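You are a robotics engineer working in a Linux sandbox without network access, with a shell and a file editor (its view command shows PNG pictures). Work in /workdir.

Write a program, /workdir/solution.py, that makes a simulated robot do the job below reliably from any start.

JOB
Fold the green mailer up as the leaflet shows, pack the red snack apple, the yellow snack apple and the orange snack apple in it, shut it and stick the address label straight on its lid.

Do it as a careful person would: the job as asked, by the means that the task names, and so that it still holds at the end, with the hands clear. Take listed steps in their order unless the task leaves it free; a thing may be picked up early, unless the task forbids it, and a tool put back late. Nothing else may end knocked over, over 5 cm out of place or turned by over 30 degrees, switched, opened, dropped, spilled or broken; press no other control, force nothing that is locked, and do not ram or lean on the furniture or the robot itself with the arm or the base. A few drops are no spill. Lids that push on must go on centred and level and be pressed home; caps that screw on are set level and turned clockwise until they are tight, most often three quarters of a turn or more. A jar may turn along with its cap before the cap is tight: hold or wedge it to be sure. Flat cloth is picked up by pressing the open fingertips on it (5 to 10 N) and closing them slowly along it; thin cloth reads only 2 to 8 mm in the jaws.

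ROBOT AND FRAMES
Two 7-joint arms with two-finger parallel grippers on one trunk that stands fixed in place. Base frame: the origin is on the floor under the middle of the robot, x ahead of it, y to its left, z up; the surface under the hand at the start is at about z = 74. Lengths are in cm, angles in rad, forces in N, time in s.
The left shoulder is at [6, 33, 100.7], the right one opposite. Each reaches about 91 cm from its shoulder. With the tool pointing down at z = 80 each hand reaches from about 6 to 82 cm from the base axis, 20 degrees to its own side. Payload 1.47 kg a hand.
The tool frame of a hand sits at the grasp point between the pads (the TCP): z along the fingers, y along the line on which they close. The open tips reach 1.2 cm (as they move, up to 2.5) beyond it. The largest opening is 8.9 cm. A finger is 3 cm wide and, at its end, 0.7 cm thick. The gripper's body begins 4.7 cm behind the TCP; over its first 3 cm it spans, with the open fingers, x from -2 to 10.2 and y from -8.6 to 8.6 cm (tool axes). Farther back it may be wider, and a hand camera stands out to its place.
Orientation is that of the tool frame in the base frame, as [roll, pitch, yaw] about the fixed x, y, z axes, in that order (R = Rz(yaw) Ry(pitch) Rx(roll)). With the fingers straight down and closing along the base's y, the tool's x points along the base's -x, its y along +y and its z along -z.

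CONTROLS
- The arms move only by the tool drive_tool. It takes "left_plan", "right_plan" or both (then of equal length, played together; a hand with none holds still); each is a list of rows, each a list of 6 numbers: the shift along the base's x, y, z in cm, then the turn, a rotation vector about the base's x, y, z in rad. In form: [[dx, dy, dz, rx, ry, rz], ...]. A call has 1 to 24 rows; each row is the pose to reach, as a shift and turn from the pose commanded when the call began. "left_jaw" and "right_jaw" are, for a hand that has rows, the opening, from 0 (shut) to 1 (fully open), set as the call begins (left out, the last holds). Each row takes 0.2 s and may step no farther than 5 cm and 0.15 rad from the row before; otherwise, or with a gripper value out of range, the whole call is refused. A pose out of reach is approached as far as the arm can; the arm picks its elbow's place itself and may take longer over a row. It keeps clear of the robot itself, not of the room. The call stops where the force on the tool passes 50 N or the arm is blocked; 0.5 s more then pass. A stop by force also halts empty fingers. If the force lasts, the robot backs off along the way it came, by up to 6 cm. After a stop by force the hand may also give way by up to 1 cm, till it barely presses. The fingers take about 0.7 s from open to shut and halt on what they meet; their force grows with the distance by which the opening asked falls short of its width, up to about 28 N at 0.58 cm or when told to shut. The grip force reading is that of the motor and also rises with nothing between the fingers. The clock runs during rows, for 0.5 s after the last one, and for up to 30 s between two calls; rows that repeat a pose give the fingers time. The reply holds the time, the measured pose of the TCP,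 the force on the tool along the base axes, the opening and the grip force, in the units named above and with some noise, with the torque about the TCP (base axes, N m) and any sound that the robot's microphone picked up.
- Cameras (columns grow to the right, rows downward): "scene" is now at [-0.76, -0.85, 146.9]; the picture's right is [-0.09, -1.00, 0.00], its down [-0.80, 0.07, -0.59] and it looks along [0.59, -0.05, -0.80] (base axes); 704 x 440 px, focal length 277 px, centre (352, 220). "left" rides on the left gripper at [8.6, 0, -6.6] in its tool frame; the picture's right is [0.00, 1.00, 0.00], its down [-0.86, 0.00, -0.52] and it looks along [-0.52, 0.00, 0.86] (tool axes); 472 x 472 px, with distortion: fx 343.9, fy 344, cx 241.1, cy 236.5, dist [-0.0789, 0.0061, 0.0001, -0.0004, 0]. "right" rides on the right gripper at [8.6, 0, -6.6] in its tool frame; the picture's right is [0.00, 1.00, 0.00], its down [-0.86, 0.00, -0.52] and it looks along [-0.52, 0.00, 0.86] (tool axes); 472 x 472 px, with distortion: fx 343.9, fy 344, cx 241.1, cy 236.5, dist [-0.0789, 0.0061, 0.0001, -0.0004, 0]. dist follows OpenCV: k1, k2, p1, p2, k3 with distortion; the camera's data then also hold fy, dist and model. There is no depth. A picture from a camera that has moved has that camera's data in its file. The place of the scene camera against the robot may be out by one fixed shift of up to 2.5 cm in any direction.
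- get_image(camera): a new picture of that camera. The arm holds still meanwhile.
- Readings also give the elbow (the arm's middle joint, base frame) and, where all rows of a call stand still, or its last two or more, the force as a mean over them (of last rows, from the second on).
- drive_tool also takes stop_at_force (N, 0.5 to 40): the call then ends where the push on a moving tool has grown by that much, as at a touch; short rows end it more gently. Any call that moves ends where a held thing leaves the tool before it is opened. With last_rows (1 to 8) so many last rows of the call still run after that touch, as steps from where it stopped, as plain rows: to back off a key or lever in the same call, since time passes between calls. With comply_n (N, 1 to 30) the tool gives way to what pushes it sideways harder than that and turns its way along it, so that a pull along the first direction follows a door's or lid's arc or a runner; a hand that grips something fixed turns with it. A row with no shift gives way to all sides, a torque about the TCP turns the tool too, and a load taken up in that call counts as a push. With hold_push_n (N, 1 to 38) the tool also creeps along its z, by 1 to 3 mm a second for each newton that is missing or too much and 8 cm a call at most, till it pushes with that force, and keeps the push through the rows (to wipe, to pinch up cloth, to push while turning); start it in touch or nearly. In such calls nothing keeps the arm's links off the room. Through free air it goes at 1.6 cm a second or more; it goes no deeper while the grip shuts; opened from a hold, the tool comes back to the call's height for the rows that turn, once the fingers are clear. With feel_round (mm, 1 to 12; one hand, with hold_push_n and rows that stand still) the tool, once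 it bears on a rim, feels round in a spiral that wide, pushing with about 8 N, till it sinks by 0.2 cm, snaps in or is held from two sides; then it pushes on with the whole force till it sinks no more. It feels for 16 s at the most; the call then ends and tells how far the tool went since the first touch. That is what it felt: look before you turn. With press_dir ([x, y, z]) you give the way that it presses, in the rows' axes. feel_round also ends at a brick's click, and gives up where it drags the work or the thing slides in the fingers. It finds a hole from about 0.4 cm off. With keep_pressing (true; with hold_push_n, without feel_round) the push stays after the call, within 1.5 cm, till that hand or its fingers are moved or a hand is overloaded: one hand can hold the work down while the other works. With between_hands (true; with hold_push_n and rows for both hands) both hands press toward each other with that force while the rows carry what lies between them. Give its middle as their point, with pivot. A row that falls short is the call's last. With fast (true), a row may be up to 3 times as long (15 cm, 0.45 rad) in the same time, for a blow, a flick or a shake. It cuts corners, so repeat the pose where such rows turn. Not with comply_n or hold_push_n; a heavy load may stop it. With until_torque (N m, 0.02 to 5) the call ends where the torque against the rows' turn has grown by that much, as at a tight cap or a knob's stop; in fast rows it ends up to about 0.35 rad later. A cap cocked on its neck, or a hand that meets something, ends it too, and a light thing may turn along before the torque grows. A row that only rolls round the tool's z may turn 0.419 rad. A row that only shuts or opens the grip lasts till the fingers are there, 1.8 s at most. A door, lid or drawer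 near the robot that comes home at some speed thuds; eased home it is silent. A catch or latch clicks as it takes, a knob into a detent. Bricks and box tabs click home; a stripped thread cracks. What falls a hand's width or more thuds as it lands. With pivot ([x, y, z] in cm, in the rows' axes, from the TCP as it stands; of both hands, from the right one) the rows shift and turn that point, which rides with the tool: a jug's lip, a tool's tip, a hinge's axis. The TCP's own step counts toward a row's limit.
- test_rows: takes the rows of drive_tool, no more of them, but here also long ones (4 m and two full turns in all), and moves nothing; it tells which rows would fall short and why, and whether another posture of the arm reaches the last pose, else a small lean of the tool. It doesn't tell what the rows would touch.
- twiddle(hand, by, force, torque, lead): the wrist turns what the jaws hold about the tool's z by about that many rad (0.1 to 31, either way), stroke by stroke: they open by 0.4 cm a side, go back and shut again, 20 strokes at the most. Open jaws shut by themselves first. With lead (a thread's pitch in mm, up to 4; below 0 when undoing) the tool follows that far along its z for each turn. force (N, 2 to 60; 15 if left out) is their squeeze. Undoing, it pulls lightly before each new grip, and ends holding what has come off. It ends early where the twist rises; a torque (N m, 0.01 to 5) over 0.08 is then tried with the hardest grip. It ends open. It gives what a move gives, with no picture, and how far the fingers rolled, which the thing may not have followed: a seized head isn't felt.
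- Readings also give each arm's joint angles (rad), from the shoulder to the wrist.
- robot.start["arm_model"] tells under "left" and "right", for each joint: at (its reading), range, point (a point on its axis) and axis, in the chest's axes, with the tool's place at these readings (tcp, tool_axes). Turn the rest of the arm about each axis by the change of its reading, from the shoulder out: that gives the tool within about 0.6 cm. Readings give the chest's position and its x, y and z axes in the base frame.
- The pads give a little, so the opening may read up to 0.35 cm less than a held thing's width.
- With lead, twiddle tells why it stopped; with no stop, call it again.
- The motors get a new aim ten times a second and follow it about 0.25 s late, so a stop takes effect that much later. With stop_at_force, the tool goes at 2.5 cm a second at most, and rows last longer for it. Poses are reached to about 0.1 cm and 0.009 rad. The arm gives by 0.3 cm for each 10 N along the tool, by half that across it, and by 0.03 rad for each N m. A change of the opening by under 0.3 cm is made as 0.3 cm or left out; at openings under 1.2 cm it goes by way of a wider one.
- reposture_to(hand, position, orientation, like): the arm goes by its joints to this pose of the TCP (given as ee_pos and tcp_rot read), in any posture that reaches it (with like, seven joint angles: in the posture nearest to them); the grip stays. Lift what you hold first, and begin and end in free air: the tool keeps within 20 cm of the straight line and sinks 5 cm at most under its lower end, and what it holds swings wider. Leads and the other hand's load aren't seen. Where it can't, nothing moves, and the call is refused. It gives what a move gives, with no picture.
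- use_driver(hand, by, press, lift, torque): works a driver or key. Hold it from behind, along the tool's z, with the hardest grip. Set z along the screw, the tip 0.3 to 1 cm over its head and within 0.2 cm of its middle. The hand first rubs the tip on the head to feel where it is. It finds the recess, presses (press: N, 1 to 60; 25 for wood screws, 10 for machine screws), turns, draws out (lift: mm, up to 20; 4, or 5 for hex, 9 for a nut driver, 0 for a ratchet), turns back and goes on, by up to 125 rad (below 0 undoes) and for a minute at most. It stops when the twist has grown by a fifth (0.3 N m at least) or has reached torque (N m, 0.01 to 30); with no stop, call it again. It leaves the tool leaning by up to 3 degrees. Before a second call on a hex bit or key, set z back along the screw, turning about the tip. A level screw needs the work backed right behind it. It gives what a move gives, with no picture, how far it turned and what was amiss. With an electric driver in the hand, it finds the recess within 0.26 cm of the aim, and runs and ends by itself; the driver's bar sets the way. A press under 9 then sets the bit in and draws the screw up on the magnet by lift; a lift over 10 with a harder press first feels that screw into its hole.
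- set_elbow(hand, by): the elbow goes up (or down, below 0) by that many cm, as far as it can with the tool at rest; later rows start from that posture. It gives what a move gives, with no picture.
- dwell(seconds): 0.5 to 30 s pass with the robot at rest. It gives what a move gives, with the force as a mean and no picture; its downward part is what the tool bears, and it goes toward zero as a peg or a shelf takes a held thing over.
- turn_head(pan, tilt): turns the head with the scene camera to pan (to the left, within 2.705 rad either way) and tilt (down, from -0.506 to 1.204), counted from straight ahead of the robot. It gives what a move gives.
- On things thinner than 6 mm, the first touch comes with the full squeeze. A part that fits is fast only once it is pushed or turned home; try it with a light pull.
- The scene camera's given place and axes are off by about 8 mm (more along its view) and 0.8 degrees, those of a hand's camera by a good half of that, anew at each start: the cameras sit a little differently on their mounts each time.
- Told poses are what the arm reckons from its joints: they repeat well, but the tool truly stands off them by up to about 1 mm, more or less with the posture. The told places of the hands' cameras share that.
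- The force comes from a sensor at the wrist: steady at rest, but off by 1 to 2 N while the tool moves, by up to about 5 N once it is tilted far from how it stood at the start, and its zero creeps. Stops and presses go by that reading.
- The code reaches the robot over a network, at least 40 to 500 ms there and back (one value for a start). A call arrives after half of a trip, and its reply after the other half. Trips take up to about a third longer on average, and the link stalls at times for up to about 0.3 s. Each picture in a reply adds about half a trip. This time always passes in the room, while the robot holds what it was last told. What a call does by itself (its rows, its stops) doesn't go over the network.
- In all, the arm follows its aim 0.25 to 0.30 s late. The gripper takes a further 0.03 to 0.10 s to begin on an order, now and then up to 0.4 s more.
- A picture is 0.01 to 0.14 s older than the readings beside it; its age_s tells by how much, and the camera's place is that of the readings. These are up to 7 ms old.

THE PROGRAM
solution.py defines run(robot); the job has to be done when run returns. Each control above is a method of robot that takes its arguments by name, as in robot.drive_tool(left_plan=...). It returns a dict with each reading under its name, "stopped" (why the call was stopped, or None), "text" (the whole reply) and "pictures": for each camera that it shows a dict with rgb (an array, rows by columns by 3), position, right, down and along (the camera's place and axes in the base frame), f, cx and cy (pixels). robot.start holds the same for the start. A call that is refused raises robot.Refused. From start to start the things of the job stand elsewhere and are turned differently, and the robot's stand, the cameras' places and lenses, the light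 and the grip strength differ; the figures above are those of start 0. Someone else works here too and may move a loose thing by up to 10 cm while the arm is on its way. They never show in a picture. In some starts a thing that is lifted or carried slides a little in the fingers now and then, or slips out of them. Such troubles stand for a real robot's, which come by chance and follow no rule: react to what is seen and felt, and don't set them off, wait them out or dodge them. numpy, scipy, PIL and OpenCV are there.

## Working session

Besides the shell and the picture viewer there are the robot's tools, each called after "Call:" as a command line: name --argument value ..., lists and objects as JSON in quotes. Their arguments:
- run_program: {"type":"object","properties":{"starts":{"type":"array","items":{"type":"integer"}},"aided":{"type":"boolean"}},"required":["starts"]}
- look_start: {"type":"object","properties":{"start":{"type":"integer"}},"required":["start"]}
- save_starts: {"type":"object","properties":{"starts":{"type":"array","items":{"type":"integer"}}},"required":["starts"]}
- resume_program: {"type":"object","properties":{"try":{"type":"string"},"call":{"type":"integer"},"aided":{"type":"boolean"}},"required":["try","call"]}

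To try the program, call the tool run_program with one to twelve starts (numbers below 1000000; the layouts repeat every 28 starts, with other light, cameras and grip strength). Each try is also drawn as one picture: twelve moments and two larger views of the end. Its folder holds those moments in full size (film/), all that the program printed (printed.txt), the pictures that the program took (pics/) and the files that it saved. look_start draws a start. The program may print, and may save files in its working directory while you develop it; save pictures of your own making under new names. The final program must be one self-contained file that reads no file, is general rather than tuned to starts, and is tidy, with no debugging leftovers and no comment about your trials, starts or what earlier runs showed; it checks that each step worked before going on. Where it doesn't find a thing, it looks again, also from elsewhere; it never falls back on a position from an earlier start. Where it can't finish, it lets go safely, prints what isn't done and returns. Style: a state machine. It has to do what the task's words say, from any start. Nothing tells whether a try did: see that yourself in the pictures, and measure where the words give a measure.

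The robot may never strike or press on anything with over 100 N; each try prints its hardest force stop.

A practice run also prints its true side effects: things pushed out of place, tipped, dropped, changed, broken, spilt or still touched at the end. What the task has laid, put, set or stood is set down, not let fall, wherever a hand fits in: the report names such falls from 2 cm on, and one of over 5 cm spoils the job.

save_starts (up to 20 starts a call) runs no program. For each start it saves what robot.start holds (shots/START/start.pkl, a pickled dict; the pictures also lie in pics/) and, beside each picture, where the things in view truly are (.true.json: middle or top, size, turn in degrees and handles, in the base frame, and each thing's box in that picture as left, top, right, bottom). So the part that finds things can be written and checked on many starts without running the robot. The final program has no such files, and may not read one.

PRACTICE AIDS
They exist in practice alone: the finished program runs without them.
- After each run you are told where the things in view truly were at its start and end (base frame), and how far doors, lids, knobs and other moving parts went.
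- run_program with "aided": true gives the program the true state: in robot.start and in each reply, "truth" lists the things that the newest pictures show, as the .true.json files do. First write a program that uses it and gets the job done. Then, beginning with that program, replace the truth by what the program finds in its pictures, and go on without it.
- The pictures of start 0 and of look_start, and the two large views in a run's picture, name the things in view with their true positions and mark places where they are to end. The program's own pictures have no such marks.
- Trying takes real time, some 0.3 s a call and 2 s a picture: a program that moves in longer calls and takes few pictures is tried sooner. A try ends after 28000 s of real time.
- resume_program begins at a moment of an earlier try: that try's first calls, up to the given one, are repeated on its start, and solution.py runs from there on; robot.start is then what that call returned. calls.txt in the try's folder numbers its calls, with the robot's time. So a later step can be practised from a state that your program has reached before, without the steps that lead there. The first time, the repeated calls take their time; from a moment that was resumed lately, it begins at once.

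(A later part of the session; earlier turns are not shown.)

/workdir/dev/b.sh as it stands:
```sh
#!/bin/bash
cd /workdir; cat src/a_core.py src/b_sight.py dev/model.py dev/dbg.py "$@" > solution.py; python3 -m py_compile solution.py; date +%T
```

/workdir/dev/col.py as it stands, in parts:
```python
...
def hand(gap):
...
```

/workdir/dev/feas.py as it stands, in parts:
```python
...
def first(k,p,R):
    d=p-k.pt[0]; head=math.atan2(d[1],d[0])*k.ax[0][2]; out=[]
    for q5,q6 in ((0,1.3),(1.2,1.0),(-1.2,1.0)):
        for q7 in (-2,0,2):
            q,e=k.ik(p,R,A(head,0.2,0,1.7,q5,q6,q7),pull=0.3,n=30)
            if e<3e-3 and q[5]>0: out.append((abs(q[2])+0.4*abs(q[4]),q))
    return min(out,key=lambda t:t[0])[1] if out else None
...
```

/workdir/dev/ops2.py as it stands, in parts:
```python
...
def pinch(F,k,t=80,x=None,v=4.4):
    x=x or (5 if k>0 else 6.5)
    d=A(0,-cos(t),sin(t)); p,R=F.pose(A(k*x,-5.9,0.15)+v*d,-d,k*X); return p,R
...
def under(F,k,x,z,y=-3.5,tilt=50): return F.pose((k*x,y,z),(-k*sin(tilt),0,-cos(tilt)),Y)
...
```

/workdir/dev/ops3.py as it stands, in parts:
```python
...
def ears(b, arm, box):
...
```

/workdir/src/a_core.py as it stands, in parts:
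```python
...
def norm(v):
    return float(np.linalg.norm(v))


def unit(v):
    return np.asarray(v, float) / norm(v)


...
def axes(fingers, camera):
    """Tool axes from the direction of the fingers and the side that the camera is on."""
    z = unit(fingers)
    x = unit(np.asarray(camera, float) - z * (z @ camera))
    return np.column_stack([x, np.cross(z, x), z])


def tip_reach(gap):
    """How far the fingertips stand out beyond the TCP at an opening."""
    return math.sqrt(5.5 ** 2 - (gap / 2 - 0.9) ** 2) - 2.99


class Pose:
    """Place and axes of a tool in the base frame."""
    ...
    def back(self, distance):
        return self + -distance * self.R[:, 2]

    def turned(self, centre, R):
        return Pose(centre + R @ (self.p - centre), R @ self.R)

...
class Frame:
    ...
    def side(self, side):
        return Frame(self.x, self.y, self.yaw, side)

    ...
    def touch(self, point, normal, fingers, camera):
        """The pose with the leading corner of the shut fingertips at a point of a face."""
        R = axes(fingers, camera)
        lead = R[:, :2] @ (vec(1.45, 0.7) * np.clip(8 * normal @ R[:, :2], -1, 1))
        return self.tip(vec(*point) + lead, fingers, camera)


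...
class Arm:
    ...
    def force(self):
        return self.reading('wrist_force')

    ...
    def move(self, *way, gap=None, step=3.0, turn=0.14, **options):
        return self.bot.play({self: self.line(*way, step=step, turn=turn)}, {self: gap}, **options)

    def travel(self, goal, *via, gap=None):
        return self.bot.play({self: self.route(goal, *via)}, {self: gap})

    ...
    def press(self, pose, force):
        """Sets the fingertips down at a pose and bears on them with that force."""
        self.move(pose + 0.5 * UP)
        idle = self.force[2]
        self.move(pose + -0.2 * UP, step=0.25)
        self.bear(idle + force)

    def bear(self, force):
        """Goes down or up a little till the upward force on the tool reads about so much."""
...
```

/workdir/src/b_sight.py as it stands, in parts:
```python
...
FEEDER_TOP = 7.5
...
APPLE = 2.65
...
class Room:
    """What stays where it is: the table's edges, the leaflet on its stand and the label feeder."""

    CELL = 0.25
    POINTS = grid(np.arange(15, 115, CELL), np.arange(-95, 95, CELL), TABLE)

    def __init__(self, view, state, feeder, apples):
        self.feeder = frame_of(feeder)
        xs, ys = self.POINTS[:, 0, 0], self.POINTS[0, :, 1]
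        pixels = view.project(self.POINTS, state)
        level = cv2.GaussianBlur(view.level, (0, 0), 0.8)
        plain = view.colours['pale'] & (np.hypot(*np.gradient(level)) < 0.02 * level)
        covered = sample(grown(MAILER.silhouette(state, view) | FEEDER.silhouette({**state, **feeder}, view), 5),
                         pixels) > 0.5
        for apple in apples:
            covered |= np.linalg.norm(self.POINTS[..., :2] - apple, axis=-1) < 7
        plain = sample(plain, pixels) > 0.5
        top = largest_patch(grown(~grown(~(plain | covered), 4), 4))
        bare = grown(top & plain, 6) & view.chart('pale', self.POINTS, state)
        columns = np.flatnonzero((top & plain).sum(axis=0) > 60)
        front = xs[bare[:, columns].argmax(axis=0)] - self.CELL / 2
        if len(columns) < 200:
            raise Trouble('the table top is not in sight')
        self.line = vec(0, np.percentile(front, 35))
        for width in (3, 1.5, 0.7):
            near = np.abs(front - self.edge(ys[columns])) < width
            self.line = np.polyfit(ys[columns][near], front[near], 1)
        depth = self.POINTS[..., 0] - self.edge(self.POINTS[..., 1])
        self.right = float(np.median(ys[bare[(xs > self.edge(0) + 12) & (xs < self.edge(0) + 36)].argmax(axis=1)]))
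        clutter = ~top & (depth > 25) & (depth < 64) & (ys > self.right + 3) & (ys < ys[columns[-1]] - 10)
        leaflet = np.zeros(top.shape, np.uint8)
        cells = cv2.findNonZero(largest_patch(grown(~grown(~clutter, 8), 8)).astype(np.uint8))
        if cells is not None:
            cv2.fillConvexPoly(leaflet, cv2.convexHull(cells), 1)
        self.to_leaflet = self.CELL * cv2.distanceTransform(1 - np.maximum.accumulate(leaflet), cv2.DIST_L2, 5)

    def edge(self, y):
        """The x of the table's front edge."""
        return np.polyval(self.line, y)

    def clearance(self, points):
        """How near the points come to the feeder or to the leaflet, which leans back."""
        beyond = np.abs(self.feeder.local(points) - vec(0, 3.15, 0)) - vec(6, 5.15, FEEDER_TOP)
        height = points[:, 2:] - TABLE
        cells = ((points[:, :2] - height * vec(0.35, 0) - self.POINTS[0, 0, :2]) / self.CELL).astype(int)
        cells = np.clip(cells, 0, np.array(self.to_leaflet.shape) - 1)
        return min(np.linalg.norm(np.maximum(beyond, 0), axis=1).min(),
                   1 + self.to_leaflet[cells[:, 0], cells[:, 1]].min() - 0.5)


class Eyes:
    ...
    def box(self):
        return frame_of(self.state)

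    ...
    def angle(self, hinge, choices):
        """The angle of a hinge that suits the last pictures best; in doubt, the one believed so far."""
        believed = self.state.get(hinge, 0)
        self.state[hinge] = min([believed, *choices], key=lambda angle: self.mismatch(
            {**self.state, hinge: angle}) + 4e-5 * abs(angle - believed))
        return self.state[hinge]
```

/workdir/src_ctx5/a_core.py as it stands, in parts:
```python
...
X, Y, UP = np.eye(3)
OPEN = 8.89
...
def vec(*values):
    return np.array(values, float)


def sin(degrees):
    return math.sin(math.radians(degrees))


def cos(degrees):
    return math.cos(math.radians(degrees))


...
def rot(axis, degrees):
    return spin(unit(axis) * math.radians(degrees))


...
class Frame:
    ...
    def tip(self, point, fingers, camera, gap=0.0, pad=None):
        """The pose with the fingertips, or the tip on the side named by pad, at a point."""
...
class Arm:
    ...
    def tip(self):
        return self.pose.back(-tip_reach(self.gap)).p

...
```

View /workdir/dev/m.png

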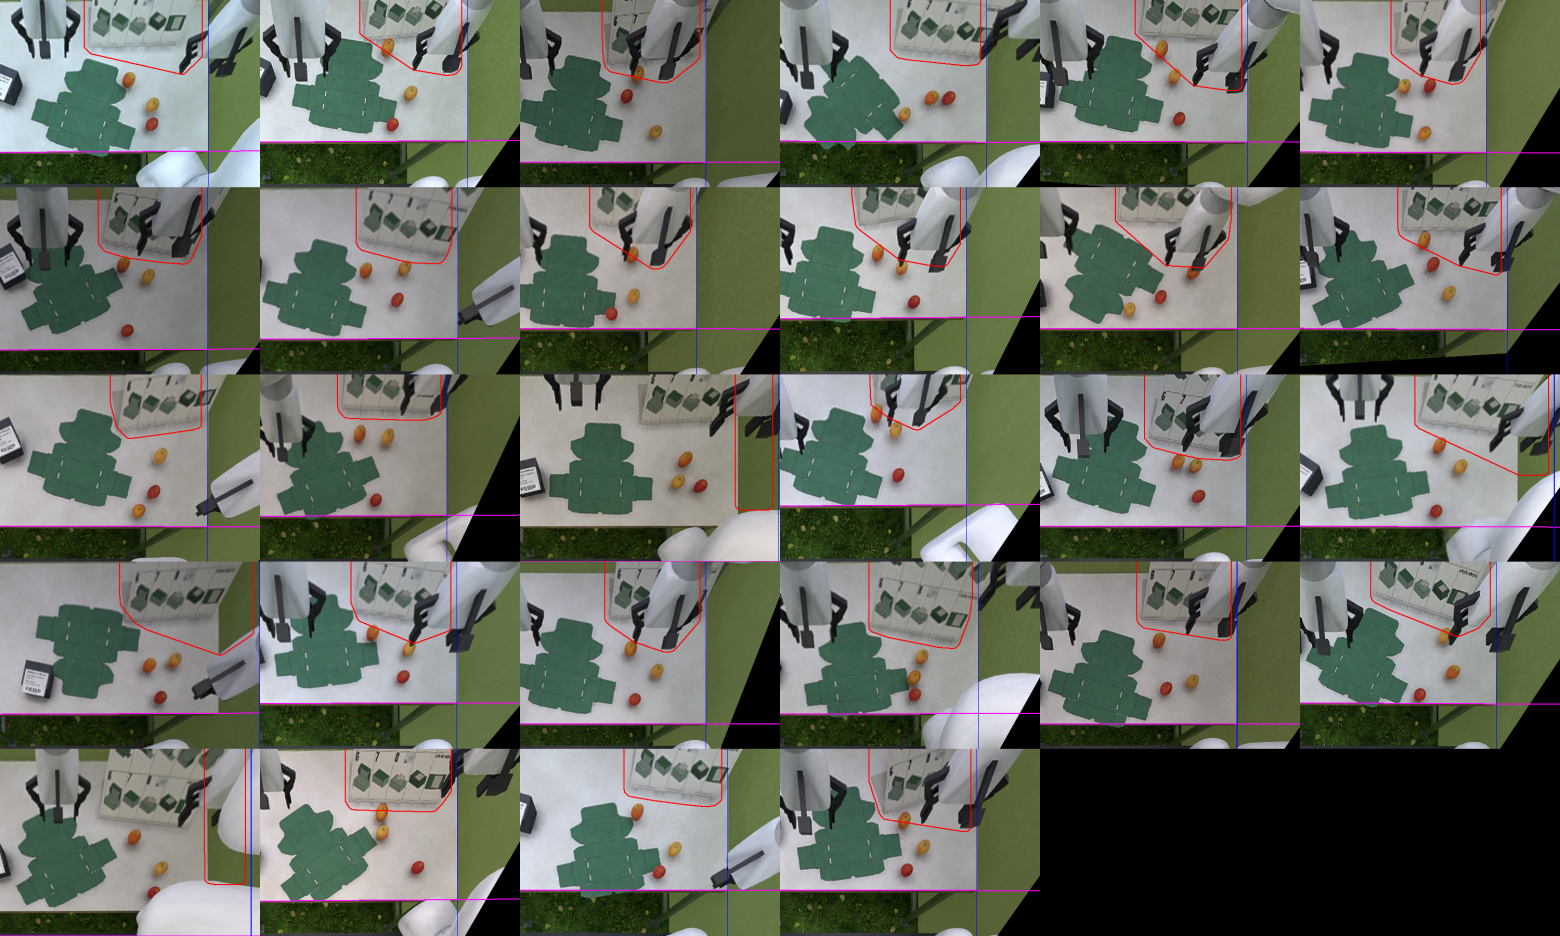

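```bash
cd /workdir && python3 - <<'EOF'
s=open('src/b_sight.py').read()
s=s.replace('''        self.to_leaflet = self.CELL * cv2.distanceTransform(1 - np.maximum.accumulate(leaflet), cv2.DIST_L2, 5)
''','''        leaflet = np.maximum.accumulate(leaflet)
        outside, inside = (cv2.distanceTransform(mask, cv2.DIST_L2, 5) for mask in (1 - leaflet, leaflet))
        self.to_leaflet = self.CELL * (outside - inside) + self.BLUR
''').replace('''    CELL = 0.25
''','''    CELL, BLUR = 0.25, 1.5
''').replace('''        return min(np.linalg.norm(np.maximum(beyond, 0), axis=1).min(),
                   1 + self.to_leaflet[cells[:, 0], cells[:, 1]].min() - 0.5)''','''        return min(np.linalg.norm(np.maximum(beyond, 0), axis=1).min(), self.to_leaflet[tuple(cells.T)].min())''')
s=s.replace("front = xs[bare[:, columns].argmax(axis=0)] - self.CELL / 2","front = xs[bare[:, columns].argmax(axis=0)]")
open('src/b_sight.py','w').write(s)
EOF
cat > src/c_moves.py <<'EOF'


# ---------------------------------------------------------------- the moves
# They are written for the right hand in the mailer's frame, and mirrored for the left.

FRONT_HINGE, BACK_HINGE, LID_HINGE = vec(0, -5.9, 0.15), vec(0, 5.9, 0.15), vec(0, 5.9, 7.03)
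WALL, LID = 6.88, 11.49


def ray(degrees, end=1):
    """The direction of the back wall, or of the front wall (end -1), raised by that angle."""
    return vec(0, end * cos(degrees), sin(degrees))


def lid_axes(opening):
    """The directions along the lid from its hinge and out of its top."""
    return ray(opening, -1), ray(opening + 90, -1)


def lookout(hand, box):
    """Beside the box and above it, with the camera on it."""
    hand.travel(box.side(hand.side).tip((18, -3, 17), -UP, X), gap=0)


# The flat blank slides between two shut fingers set into opposite notches of its outline.

NOTCHES = {'wing': (vec(12.9, 13.2), vec(2.4, 0.6)),
           'tuck': (vec(10.3, 25.05), vec(1.3, 1.0)),
           'flap': (vec(17.1, -6.75), vec(1.3, -1.3))}
CAGES = [(('wing', 1), ('wing', -1)), (('tuck', 1), ('flap', -1)), (('tuck', -1), ('flap', 1))]
Finger = collections.namedtuple('Finger', 'arm notch side camera')


def in_notch(finger, blank, out=0.0, height=0.0):
    F, (seat, way_out) = blank.side(finger.side), NOTCHES[finger.notch]
    away = (F.point(*seat, 0) - finger.arm.shoulder)[:2]
    lean = np.clip((norm(away) - 68) / 0.42, 0, 14) * (finger.notch == 'wing') * (unit(away) @ F.R[:2, 1] > 0.7)
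    return F.tip((*(seat + out * way_out), height + 0.05 + 0.7 * sin(lean)), (0, sin(lean), -cos(lean)),
                 finger.camera * X)


# The back wall: tipping the blank over the table's edge lifts its far end for a finger to get under.

def under_tuck(F, angle, gap, x=6.0, radius=22.0):
    tilt, lean = np.interp(angle, (6, 30, 80, 120), (25, 0, 0, -30)), np.interp(angle, (20, 85), (-15, 25))
    along, normal = ray(min(angle, 100)), ray(min(angle, 100) + 90)
    fingers = (-X * cos(lean) - along * sin(lean)) * cos(tilt) - normal * sin(tilt)
    point = BACK_HINGE + x * X + (radius + (x - 6) * sin(lean)) * ray(angle) - 0.15 * normal
    return F.tip(point, fingers, along, gap, -normal)


def poise_at_tuck(hand, helper, blank):
    F = blank.side(hand.side)
    hand.travel(under_tuck(F, 6, OPEN, 14) + 12 * UP, gap=OPEN)
    helper.travel(F.tip((-7, -13.3, 8), -UP, -Y), gap=0)


def get_under_tuck(hand, helper, blank, overhang):
    F = blank.side(hand.side)
    hand.move(under_tuck(F, 6, OPEN, 14))
    helper.move(F.tip((-7, -13.3, 0.6), -UP, -Y))
    helper.move(F.tip((-7, -13.3, 0.3 - (overhang - 0.8) * sin(15.5)), -UP, -Y), step=0.3)
    hand.move(under_tuck(F, 6, OPEN))
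    helper.move(F.tip((-7, -13.3, 1.5), -UP, -Y), step=0.5)
    helper.move(F.tip((-7, -13.3, 4), -UP, -Y))


def sweep_back_wall(hand, helper, blank):
    F = blank.side(hand.side)
    pin = F.touch((-8, -3, 0.3), UP, (0.25, 0.55, -0.79), -Y)
    helper.travel(pin + 3 * UP)
    helper.press(pin, 17)
    hand.move(*[under_tuck(F, angle, OPEN) for angle in range(10, 41, 5)])
    hand.move(*[under_tuck(F, angle, 5) for angle in range(45, 130, 4)], gap=5)
    hand.move(*[under_tuck(F, angle, 5) for angle in range(124, 60, -7)], under_tuck(F, 58, 5, 13, 25),
              under_tuck(F, 62, 5, 20, 25))
    helper.move(pin + 3 * UP, pin + F.along(-4, 0, 10))


# The front wall overhangs the table's edge. It is folded nearly flat, as it springs back by half.

def pin_base(helper, blank):
    F = blank.side(helper.side)
    pin = F.touch((-0.5, 4.3, 0.3), UP, (-0.6, 0, -1), X)
    helper.travel(pin + 9 * UP, F.point(16, 2, 20), gap=0)
    helper.press(pin, 14)


def fold_front_wall(hand, helper, blank):
    F, fingers = blank.side(hand.side), vec(-0.25, sin(18), -cos(18))

    def on_wall(angle):
        return FRONT_HINGE + 3.2 * X + 5.4 * ray(angle, -1) + 0.15 * ray(angle - 90, -1)

    def ramp(*point):
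        return F.tip(vec(*point) - 1.5 * axes(fingers, Y)[:, 0], fingers, Y)

    def over(angle):
        return F.touch(on_wall(angle) - 0.7 * Y, UP, (-0.55, 0, -1), X)

    hand.travel(ramp(3.2, -13.5, 9))
    hand.move(ramp(3.2, -13.5, -3), ramp(3.2, -12.55, -3))
    hand.move(ramp(3.2, -11.4, 0.6), ramp(3.2, -10, 3), *[ramp(*on_wall(a)) for a in range(55, 116, 6)], step=0.7)
    hand.move(*[ramp(*on_wall(angle)) for angle in (95, 75, 55)], ramp(3.2, -11.5, 6.5), step=1.5)
    hand.travel(over(50) + F.along(0, -1.5, 2))
    idle = hand.force[2]
    hand.move(*[over(angle) for angle in (*range(50, 171, 5), 173)], step=1)
    hand.bear(idle + 26)
    hand.move(*[over(angle) for angle in range(166, 59, -10)], over(55) + F.along(0, -1, 6), step=1.5)
    helper.move(helper.aim + 3 * UP, helper.aim + F.along(-6, -2, 12), helper.aim + F.along(-16, -5, 16))


# From now on one hand holds the mailer by a corner of its lid while the other works.

def lid_grip(hand, box, back, lid):
    along = ray(back + lid)
    return box.side(hand.side).tip(BACK_HINGE + WALL * ray(back) + 7 * X + 9.9 * along,
                                   -X * sin(72) - along * cos(72), along)


def poise_at_lid(hand, box, back, lid):
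    hand.travel(lid_grip(hand, box, back, lid).back(11) + 2 * UP, gap=7)


def grip_lid(hand, box, back, lid):
    grip = lid_grip(hand, box, back, lid)
    hand.move(grip.back(7), grip)
    hand.grip(0)


def leave_lid(hand):
    hand.grip(4)
    hand.move(hand.aim.back(9), hand.aim.back(13) + 3 * UP)


def stand_back_wall(holder, box, back, lid):
    """Brings the back wall upright, presses the base down and keeps the lid out of the side flap's way."""
    idle = holder.force[2]
    holder.move(*[lid_grip(holder, box, back + share * (89 - back), lid + share * (8 - lid))
                  for share in np.linspace(0, 1, 7)[1:]], step=1.5)
    holder.bear(idle + 10)
    hinge = box.point(*(BACK_HINGE + WALL * ray(89)))
    holder.move(holder.aim.turned(hinge, rot(box.along(1, 0, 0), -6)), turn=0.04)


def low(F, *point):
    """The shut fingers reaching in from the side."""
    return F.tip(point, (-sin(53), 0.12, -cos(53)), -Y)


def on_flap(F, hinge, along, outward, fingers, off):
    """The side of the shut fingertips against the outer face of a panel."""
    R = axes(fingers, -Y)
    half = 1.5 * abs(R[:, 0] @ outward) + 0.7 * abs(R[:, 1] @ outward)
    return F.tip(hinge + along + (0.15 + half + off) * outward, fingers, -Y)


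def on_ear(F, end, wall, ear, off=0.0):
    normal = ray(wall + 90, end)
    rise = np.interp(ear, (0, 45), (3.2, 3.8)) if end > 0 else 2.0
    skew = 0.0 if end > 0 else np.interp(ear, (40, 130), (0, -0.15))
    return on_flap(F, vec(10, 5.9 * end, 0.15) + rise * ray(wall, end), 3.8 * (X * cos(ear) + normal * sin(ear)),
                   X * sin(ear) - normal * cos(ear), vec(-sin(53), skew, -cos(53)), off)


def flatten(hand, pose_at, squeeze):
    """Folds an ear or a wing flat against its panel, so that it springs back to a right angle."""
    hand.move(*[pose_at(angle) for angle in (*range(0, 166, 15), 177)], step=1.4)
    hand.move(pose_at(180, -squeeze), step=0.4, stop_at_force=5)
    hand.move(*[pose_at(angle) for angle in (165, 140, 115, 90, 70)])


def fold_ears(hand, box, back):
    F = box.side(hand.side)
    hand.travel(low(F, 17, -13, 12), gap=0)
    hand.move(low(F, 13, -12.8, 2.2), low(F, 13.2, -9, 2.2))
    flatten(hand, functools.partial(on_ear, F, -1, 90), 0.6)
    hand.move(low(F, 18, -1, 6), low(F, 18.5, 11.5, 4.5), low(F, 13.6, 11.2, 1.4))
    flatten(hand, functools.partial(on_ear, F, 1, back), 0.3)
    hand.move(low(F, 19, 2, 8), low(F, 20, -2, 14))


def nudge_front_wall(hand, box, angle):
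    F = box.side(hand.side)
    hand.travel(low(F, 14, -11, 12), gap=0)
    hand.move(low(F, 7, -10.5, 5.5))
    hand.move(low(F, 7, -7.55 - 5.35 * sin(90 - angle), 5.5), step=0.6)
    hand.move(low(F, 7, -10.5, 5.5), low(F, 15, -11, 14))


def raise_side(hand, holder, box, station, back, lid):
    """Gets under the side flap while the holder lifts the box, and curls it over the ears."""
    F, grip = box.side(hand.side), lid_grip(holder, station, back, lid)
    hand.travel(low(F, 26.5, 0, 11), gap=0)
    holder.move(grip + 4 * UP, step=1.5)
    hand.move(low(F, 26.5, 0, 1), low(F, 23.6, 0, 1))
    holder.move(grip, step=1.5)
    stand_back_wall(holder, station, back, lid)
    arc = [(10.75 + radius * cos(angle), 0.15 + radius * sin(angle)) for radius, angle in (
        (12.9, 15), (12.8, 27), (12.4, 38), (12, 50), (12, 62), (12, 74), (12, 83), (12, 88.5))]
    hand.move(*[low(F, x, -1, z) for x, z in arc + [(10, 12.2), (8.3, 11.6), (6.5, 9.9), (5.7, 8.3)]], step=1.4)
    hand.move(low(F, 5.7, -1, 6.3), step=1, stop_at_force=15)
    hand.move(low(F, 6.5, -1.5, 11), low(F, 11, -1.5, 15), low(F, 18, -1.5, 17))


def latch_side(hand, box):
    """Rolls the side flap down inside the box with one finger and squeezes the double wall home."""
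    F = box.side(hand.side)

    def straddle(x, z, gap):
        return F.tip((x, -1, z), -UP, -Y, gap, -X)

    hand.travel(straddle(18, 17, 6.5), gap=6.5)
    hand.move(straddle(16, 10.5, 6.5), straddle(12, 9.8, 6.5))
    hand.move(*[straddle(x, z, 6.5) for x, z in ((9.2, 9.4), (7.2, 8.2), (6.1, 6.4), (6, 5.3))], step=1)
    for gap, z in ((5.5, 4.4), (4.7, 3.4), (4.0, 2.2), (3.8, 0.9)):
        hand.move(straddle(10.7 - gap, z, gap), gap=gap, step=0.7)
    for gap in (3.0, 2.3, 1.6):
        hand.move(straddle(10.6 - gap, 0.9, gap), gap=gap)
    hand.move(straddle(10, 0.9, 0), gap=0)
    thickness = hand.gap
    hand.grip(4)
    hand.move(hand.aim + 10 * UP, hand.aim + F.along(8, -3, 16))
    return thickness


# The apples.

SLOTS = [(-4.4, 2.0), (3.8, 2.0), (-0.3, -1.9)]


def around_apple(centre, R, off=0.0):
    return Pose(centre + R[:, 2] * (0.9 - tip_reach(2 * APPLE)) + off * R[:, 0], R)


def slot_pose(box, slot):
    x, y = slot
    R = axes(box.along(0.05 * x, 0.17 if y > 0 else 0.06, -1), box.along(0, -1, 0))
    return around_apple(box.point(x, y, APPLE + 0.3), R, 0.6 * (y < 0))


# The lid: its wings, its tuck flap and its own hinge are creased first.

def on_wing(F, angle, off=0.0):
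    fingers = vec(-sin(60), np.interp(angle, (40, 130), (0, 0.15)), -cos(60))
    along = np.interp(angle, (0, 90, 180), (4.8, 4.0, 4.8)) * vec(cos(angle), -sin(angle), 0)
    return on_flap(F, LID_HINGE + vec(9.2, 0, 5.8), along, vec(sin(angle), cos(angle), 0), fingers, off)


def fold_wing(hand, box):
    F = box.side(hand.side)
    hand.travel(on_wing(F, 0, 2) + F.along(6, 0, 3), gap=0)
    hand.move(on_wing(F, 0, 2), on_wing(F, 0, 0.5))
    flatten(hand, functools.partial(on_wing, F), 0.3)
    hand.move(on_wing(F, 70) + F.along(5, 0, 2))


def wing_grip(F, opening, x=6.2, gap=0.6, behind=0.0):
    along, normal = lid_axes(opening)
    return F.tip(LID_HINGE + x * X + 8 * along + (0.15 + behind) * normal, -X * sin(80) - along * cos(80), -along,
                 gap, normal)


def grip_wing(hand, box):
    """Pinches the folded wing flat against the upright lid."""
    F = box.side(hand.side)
    hand.travel(wing_grip(F, 90, 15, 5.4, 0.8) + 2 * UP, gap=5.4)
    hand.move(wing_grip(F, 90, 11, 5.4, 0.8), wing_grip(F, 90, 6.2, 5.4, 0.8), step=1.3)
    for gap in (4.2, 3.0, 1.8):
        hand.move(wing_grip(F, 90, 6.2, gap, 0.3), gap=gap)
    hand.move(wing_grip(F, 90), gap=0)


def fold_tuck(hand, box):
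    F = box.side(hand.side)

    def on_tuck(angle, off=0.0):
        along, normal = lid_axes(90 - angle)
        point = LID_HINGE + vec(3.5, 0, LID) + np.interp(angle, (0, 60), (5.0, 4.6)) * along + (0.15 + off) * normal
        return F.touch(point, normal, (-sin(45), -0.1, -cos(45)), Y)

    hand.travel(on_tuck(0, 2) + F.along(3, 0, 5), F.point(17, 3, 27))
    hand.move(on_tuck(0, 2), on_tuck(0, 0.5))
    hand.move(*[on_tuck(angle) for angle in (*range(0, 91, 15), 103, 115)], step=1.4)
    hand.move(*[on_tuck(angle) for angle in (90, 65, 40)], on_tuck(40) + F.along(12, 0, 4))


def crease_lid(hand, box):
    F = box.side(hand.side)
    hand.move(*[wing_grip(F, opening) for opening in (*range(80, 29, -10), 40, 50, 60)], step=1.2)
    for gap in (1.8, 3.0, 4.0):
        hand.move(wing_grip(F, 60, 6.2, gap, 0.4), gap=gap)
    hand.move(wing_grip(F, 60, 14, 4.0, 0.4), wing_grip(F, 60, 18, 4.0, 0.4) + 5 * UP, step=2)


def shut_lid(hand, helper, box):
    """One finger bears on the lid and the other steers the tuck flap in, while the helper backs the box."""
    F, gap = box.side(hand.side), 7.0

    def backstop(off):
        return box.side(helper.side).touch((1, 6.15 + off, 5.4), Y, (-0.8, -0.35, -0.5), Y)

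    def on_tuck(opening, tuck, radius):
        along, normal = lid_axes(opening - tuck)
        return LID_HINGE + LID * lid_axes(opening)[0] + radius * along + 0.15 * normal

    def cap(opening, tuck, sink=0.0):
        far, near = [(on_tuck(opening, tuck, radius) + gap * Y - LID_HINGE) @ lid_axes(opening)[1] - 0.15
                     for radius in (5.6, 4.6)]
        radius = min(4.6, 5.6 + far / (near - far)) if tuck > 80 else 4.6
        return F.tip(on_tuck(opening, tuck, radius) + X - sink * UP, -UP, X, gap, -Y)

    def thumb(opening, sink):
        return F.tip(LID_HINGE + X + 4.6 * lid_axes(opening)[0] + (0.17 - sink) * UP, -UP, X, 8.5, Y)

    helper.travel(backstop(4) + F.along(-5, 0, 9), gap=0)
    helper.move(backstop(2), backstop(0))
    hand.travel(cap(62, 50) + 5 * UP, F.point(16, -2, 24), gap=gap)
    hand.move(cap(62, 50), cap(55, 62), cap(47, 70), cap(42, 82), cap(41, 94), cap(41, 105), cap(38, 114, 0.1), step=1.2)
    hand.move(cap(32, 113, 0.3), cap(25, 109, 0.5), cap(19, 105, 0.6), step=0.7)
    hand.move(thumb(17, 0.5), gap=8.5, step=0.3)
    hand.move(thumb(9, 0.5), thumb(2, 0.5), step=0.3)
    hand.move(hand.aim + 2.5 * UP, F.tip((1, -3.8, 10.5), -UP, X, 8.5, Y))
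    hand.move(F.tip((1, -3.8, 6.3), -UP, X, 8.5, Y), step=0.3, stop_at_force=8)
    hand.move(hand.aim + 4 * UP, hand.aim + F.along(6, 0, 10))
    helper.move(backstop(3) + F.along(-3, 0, 8), backstop(3) + F.along(-12, -3, 12))


# The label is peeled off by a front corner and rolled onto the lid from its far edge.

LID_TOP = 7.2
Pinch = collections.namedtuple('Pinch', 'heading camera')


def label_grip(label, pinch, bend=30):
    along = ray(-bend)
    point = vec(-2.7, -1.7, FEEDER_TOP) - (1.3 + 1.5 * sin(pinch.heading)) * along
    return label.tip(point, X * sin(pinch.heading) + along * cos(pinch.heading),
                     pinch.camera * (X * cos(pinch.heading) - along * sin(pinch.heading)))


def poise_at_label(hand, label, pinch):
    hand.travel(label_grip(label, pinch) + label.along(-2, -6, 8), gap=4.4)


def peel_label(hand, label, pinch):
    grip = label_grip(label, pinch)
    hand.move(grip + label.along(-1, -4, 2.5), grip + label.along(0, -3, 1.2))
    hand.move(grip, step=1)
    hand.grip(0)
    hand.move(grip + label.along(1.5, 1, 2.5), step=0.35, stop_at_force=20)
    hand.move(grip + label.along(2, 0, 13))


def label_over(spot, pinch, swing, bend):
    return label_grip(spot, pinch, bend) + spot.along(0, 7.5 * (1 - cos(swing)), 7.5 * sin(swing) - 0.15)


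def lay_label(hand, helper, spot, pinch):
    def dab(x, y):
        helper.move(spot.tip((x, y, LID_TOP + 0.7), -UP, X), step=2)
        helper.move(spot.tip((x, y, LID_TOP - 1), -UP, X), step=0.25, stop_at_force=3)

    hand.move(label_over(spot, pinch, 36, 18) + 1.5 * UP)
    hand.move(*[label_over(spot, pinch, *step) for step in ((36, 18), (30, 20), (22, 24), (14, 28), (7, 33), (1, 36))],
              step=0.4)
    helper.travel(spot.tip((3.3, 3.3, LID_TOP + 5), -UP, X), gap=0)
    dab(3.3, 3.3)
    hand.grip(1.6)
    hand.move(hand.aim + spot.along(-2, -2.5, 1.2), step=0.8)
    hand.move(hand.aim + spot.along(-10, -3, 12))
    for x, y in ((0, 3.3), (-3.3, 3.3), (-3.3, 0), (0, 0), (3.3, 0), (3.3, -3.3), (0, -3.3), (-3.3, -3.3)):
        helper.move(helper.aim + 0.9 * UP)
        dab(x, y)
    helper.move(helper.aim + 3 * UP, helper.aim + spot.along(10, 0, 14))
EOF
```

```text
(no output)
```

```bash
cd /workdir && ls && ls src dev && cat src/a_core.py
```

```text
__pycache__
dev
pics
runs
shots
solution.py
src
src_ctx5
start0
dev:
a.png
b.sh
col.py
dbg.py
e1.py
e10.py
e11.py
e12.py
e2.py
e3.py
e4.py
e5.py
e6.py
e7.py
e8.py
e9.py
feas.py
geo.py
lab.py
last.sh
lib.py
lib2.py
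m.png
mock.py
model.py
mont.py
ops.py
ops2.py
ops3.py
ops4.py
ops5.py
r.py
r1.py
rooms.pkl
see.py
summ.py
t1.py
t10.py
t11.py
t2.py
t3.py
t4.py
t5.py
t6.py
t7.py
t8.py
t9.py
top.py
vis.py

src:
a_core.py
b_sight.py
c_moves.py
"""Folds the mailer, packs the three apples, shuts the lid and sticks the label on it."""
import collections
import functools
import itertools
import math

import cv2
import numpy as np
from scipy.optimize import least_squares
from scipy.spatial import cKDTree
from scipy.spatial.transform import Rotation

X, Y, UP = np.eye(3)
OPEN = 8.89
TABLE = 74.0


class Trouble(Exception):
    """A step did not go as planned."""


# ---------------------------------------------------------------- geometry

def vec(*values):
    return np.array(values, float)


def sin(degrees):
    return math.sin(math.radians(degrees))


def cos(degrees):
    return math.cos(math.radians(degrees))


def signed(degrees):
    return (degrees + 180) % 360 - 180


def norm(v):
    return float(np.linalg.norm(v))


def unit(v):
    return np.asarray(v, float) / norm(v)


def spin(rotvec):
    return Rotation.from_rotvec(rotvec).as_matrix()


def rot(axis, degrees):
    return spin(unit(axis) * math.radians(degrees))


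def turn_between(first, second):
    return Rotation.from_matrix(second @ first.T).as_rotvec()


def axes(fingers, camera):
    """Tool axes from the direction of the fingers and the side that the camera is on."""
    z = unit(fingers)
    x = unit(np.asarray(camera, float) - z * (z @ camera))
    return np.column_stack([x, np.cross(z, x), z])


def tip_reach(gap):
    """How far the fingertips stand out beyond the TCP at an opening."""
    return math.sqrt(5.5 ** 2 - (gap / 2 - 0.9) ** 2) - 2.99


class Pose:
    """Place and axes of a tool in the base frame."""

    def __init__(self, p, R):
        self.p, self.R = np.asarray(p, float), R

    def __add__(self, shift):
        return Pose(self.p + shift, self.R)

    def back(self, distance):
        return self + -distance * self.R[:, 2]

    def turned(self, centre, R):
        return Pose(centre + R @ (self.p - centre), R @ self.R)

    def steps_to(self, goal, step, turn):
        rotvec = turn_between(self.R, goal.R)
        n = max(1, math.ceil(max(norm(goal.p - self.p) / step, norm(rotvec) / turn) - 1e-6))
        return [Pose(self.p + (goal.p - self.p) * i / n, spin(rotvec * i / n) @ self.R)
                for i in range(1, n + 1)]


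class Frame:
    """A level frame; mirrored (side -1), it lets one set of moves serve both sides."""

    def __init__(self, x, y, yaw, side=1, z=TABLE):
        self.x, self.y, self.yaw = x, y, yaw
        self.origin = vec(x, y, z)
        self.R = rot(UP, yaw) * vec(side, 1, 1)

    def side(self, side):
        return Frame(self.x, self.y, self.yaw, side)

    def near(self, other, distance, degrees):
        return norm(self.origin - other.origin) < distance and abs(signed(self.yaw - other.yaw)) < degrees

    def point(self, *local):
        return self.origin + self.R @ vec(*local)

    def along(self, *local):
        return self.R @ vec(*local)

    def local(self, point):
        return (np.asarray(point) - self.origin) @ self.R

    def tip(self, point, fingers, camera, gap=0.0, pad=None):
        """The pose with the fingertips, or the tip on the side named by pad, at a point."""
        R = axes(self.along(*fingers), self.along(*camera))
        p = self.point(*point) - R[:, 2] * tip_reach(gap)
        if pad is not None:
            p -= R[:, 1] * np.sign(R[:, 1] @ self.along(*pad)) * gap / 2
        return Pose(p, R)

    def touch(self, point, normal, fingers, camera):
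        """The pose with the leading corner of the shut fingertips at a point of a face."""
        R = axes(fingers, camera)
        lead = R[:, :2] @ (vec(1.45, 0.7) * np.clip(8 * normal @ R[:, :2], -1, 1))
        return self.tip(vec(*point) + lead, fingers, camera)


# ---------------------------------------------------------------- the arms

@functools.lru_cache
def hand_shape(gap):
    """Points on the fingers, the camera and the wrist, in the tool frame."""
    reach, half = tip_reach(gap), gap / 2
    finger = [(half + 0.7, reach), (half + 1, reach - 2.5), (half + 2.2, reach - 4.3), (half + 3.7, reach - 5.8),
              (max(half + 4.1, 5.5), -7), (max(half + 2.5, 5.5), -9)]
    points = [(x, side * y, z) for x in (-1.6, 1.6) for side in (-1, 1) for y, z in finger]
    points += itertools.product((6.5, 10.2), (-2.3, 2.3), (-4.7, -7.4, -10))
    points += [(4.6 * cos(a), 4.6 * sin(a), z) for a in range(0, 360, 45) for z in range(-30, -9, 4)]
    return np.array(points)


def hand_points(pose, gap):
    return hand_shape(gap) @ pose.R.T + pose.p


class Kinematics:
    """Forward and inverse kinematics of one arm."""

    def __init__(self, model, chest):
        self.at = np.array(model['at'])
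        self.limits = np.array(model['range'])
        self.points = np.array(model['point']) + chest
        self.axes = np.array([unit(a) for a in model['axis']])
        self.tool = Pose(np.array(model['tcp']) + chest, np.array(model['tool_axes']).T)

    def chain(self, q):
        R, shift, points, joint_axes = np.eye(3), np.zeros(3), [], []
        for point, axis, turn in zip(self.points, self.axes, spin(self.axes * (q - self.at)[:, None])):
            points.append(R @ point + shift)
            joint_axes.append(R @ axis)
            shift = shift + R @ (point - turn @ point)
            R = R @ turn
        return Pose(R @ self.tool.p + shift, R @ self.tool.R), np.array(points), np.array(joint_axes)

    def refine(self, goal, q, rounds):
        """Damped steps toward the goal that also bring the elbow upright."""
        for left in range(rounds, -1, -1):
            now, points, joint_axes = self.chain(q)
            error = np.r_[(goal.p - now.p) / 30, turn_between(now.R, goal.R)]
            if left == 0:
                return q, norm(error)
            J = np.r_[np.cross(joint_axes, now.p - points).T / 30, joint_axes.T]
            inverse = J.T @ np.linalg.inv(J @ J.T + 1e-3 * np.eye(6))
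            upright = -0.4 * q[2] * np.eye(7)[2] * (left > 3)
            dq = inverse @ error + upright - inverse @ (J @ upright)
            q = q + dq / max(1, np.abs(dq).max() / 0.4)
            q[:6] = np.clip(q[:6], self.limits[:6, 0] + 0.03, self.limits[:6, 1] - 0.03)

    def posture(self, goal):
        """Joint angles at the goal with the elbow up and the wrist bent down, or None."""
        reach = goal.p - self.points[0]
        heading = math.atan2(reach[1], reach[0]) * self.axes[0][2]
        for roll in (0.0, 1.2, -1.2):
            q = vec(heading, 0.2, 0, 1.5, roll, 1.1, 0)
            twist = self.chain(q)[0].R.T @ goal.R
            q[6] = -math.atan2(twist[1, 0] - twist[0, 1], twist[0, 0] + twist[1, 1]) * np.sign(
                -self.axes[6] @ self.tool.R[:, 2])
            q, error = self.refine(goal, q, 22)
            if error < 5e-3 and q[5] > 0:
                q[6] = (q[6] + math.pi) % (2 * math.pi) - math.pi
                return q
        return None

    def follows(self, way):
        """Whether the arm gets through these poses with some room left in its joints."""
        q = self.posture(way[0])
        if q is None:
            return False
        for start, end in zip(way[:1] + way, way):
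            for pose in start.steps_to(end, 6, 0.25):
                q, error = self.refine(pose, q, 4)
                if error > 0.01 or not 0.5 < q[3] < 2.95 or q[5] < 0.15 or max(abs(q[4]), abs(q[6])) > 2.92:
                    return False
        return True


class Arm:
    """One arm: its readings, and the rows that take it somewhere."""

    def __init__(self, bot, name, model, chest):
        self.bot, self.name = bot, name
        self.side = 1 if name == 'right' else -1
        self.kinematics = Kinematics(model, chest)
        self.shoulder = self.kinematics.points[0]
        self.aim = self.pose

    def reading(self, key):
        return np.array(self.bot.reply[f'{self.name}_{key}'], float)

    @property
    def pose(self):
        return Pose(self.reading('ee_pos'), Rotation.from_euler('xyz', self.reading('tcp_rot')).as_matrix())

    @property
    def force(self):
        return self.reading('wrist_force')

    @property
    def gap(self):
        return float(self.reading('finger_gap'))

    @property
    def tip(self):
        return self.pose.back(-tip_reach(self.gap)).p

    def line(self, *way, step=3.0, turn=0.14):
        """Rows straight through the given poses."""
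        rows = [self.aim]
        for pose in way:
            rows += rows[-1].steps_to(pose, step, turn)
        return rows[1:]

    def route(self, goal, *via):
        """Rows through free air: the TCP passes the via points while the joints turn evenly."""
        first, last = self.reading('joint angles'), self.kinematics.posture(goal)
        if last is None:
            raise Trouble(f'the {self.name} arm cannot reach {goal.p.round()}')
        last[6] = np.clip(last[6], -3.0, 3.0)
        points = np.array([self.aim.p, *via, goal.p])
        run = np.r_[0, np.cumsum(np.linalg.norm(np.diff(points, axis=0), axis=1))]
        shares = np.linspace(0, 1, 61)
        turns = [self.kinematics.chain(first + s * (last - first))[0].R for s in shares]
        off_first, off_last = turn_between(turns[0], self.aim.R), turn_between(turns[-1], goal.R)
        dense = [Pose([np.interp(s * run[-1], run, points[:, i]) for i in range(3)],
                      spin((1 - s) * off_first + s * off_last) @ R) for s, R in zip(shares, turns)]
        cost = np.r_[0, np.cumsum([max(norm(b.p - a.p) / 4.8, norm(turn_between(a.R, b.R)) / 0.146) + 1e-9
                                   for a, b in zip(dense, dense[1:])])]
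        rows = []
        for place in np.interp(np.linspace(0, cost[-1], math.ceil(cost[-1]) + 1)[1:], cost, np.arange(61)):
            i = min(int(place), 59)
            a, b, share = dense[i], dense[i + 1], place - i
            rows.append(Pose(a.p + share * (b.p - a.p), spin(share * turn_between(a.R, b.R)) @ a.R))
        return rows

    def move(self, *way, gap=None, step=3.0, turn=0.14, **options):
        return self.bot.play({self: self.line(*way, step=step, turn=turn)}, {self: gap}, **options)

    def travel(self, goal, *via, gap=None):
        return self.bot.play({self: self.route(goal, *via)}, {self: gap})

    def grip(self, gap):
        return self.bot.play({self: [self.aim]}, {self: gap})

    def press(self, pose, force):
        """Sets the fingertips down at a pose and bears on them with that force."""
        self.move(pose + 0.5 * UP)
        idle = self.force[2]
        self.move(pose + -0.2 * UP, step=0.25)
        self.bear(idle + force)

    def bear(self, force):
        """Goes down or up a little till the upward force on the tool reads about so much."""
        for _ in range(5):
            miss = force - self.force[2]
            if abs(miss) < 3:
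                return
            self.move(self.aim + -UP * np.clip(miss / 32, -0.3, 0.3))


class Bot:
    """Both arms, played together."""

    def __init__(self, robot):
        self.robot, self.reply = robot, robot.start
        chest = np.array(robot.start['chest position'])
        self.left, self.right = self.arms = [
            Arm(self, name, robot.start['arm_model'][name], chest) for name in ('left', 'right')]

    def other(self, arm):
        return self.left if arm is self.right else self.right

    def play(self, plans, gaps=None, **options):
        """Runs the rows. Tells whether a touch that was asked for ended them; any other stop is trouble."""
        count = max(map(len, plans.values()))
        for start in range(0, count, 24):
            call = dict(options)
            rows = {arm: (plan + plan[-1:] * count)[start:min(count, start + 24)] for arm, plan in plans.items()}
            for arm, poses in rows.items():
                call[f'{arm.name}_plan'] = [np.r_[pose.p - arm.aim.p, turn_between(arm.aim.R, pose.R)].tolist()
                                            for pose in poses]
                if gaps and gaps.get(arm) is not None and start == 0:
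                    call[f'{arm.name}_jaw'] = min(1.0, gaps[arm] / OPEN)
            self.reply = self.robot.drive_tool(**call)
            stopped = self.reply['stopped']
            short = [arm.name for arm, poses in rows.items() if norm(arm.pose.p - poses[-1].p) > 2.0
                     or norm(turn_between(arm.pose.R, poses[-1].R)) > 0.1]
            for arm, poses in rows.items():
                arm.aim = arm.pose if stopped or short else poses[-1]
            if stopped and 'stop_at_force' in options:
                return True
            if stopped or short:
                raise Trouble(stopped or f'the {short[0]} arm fell short')
        return False
```

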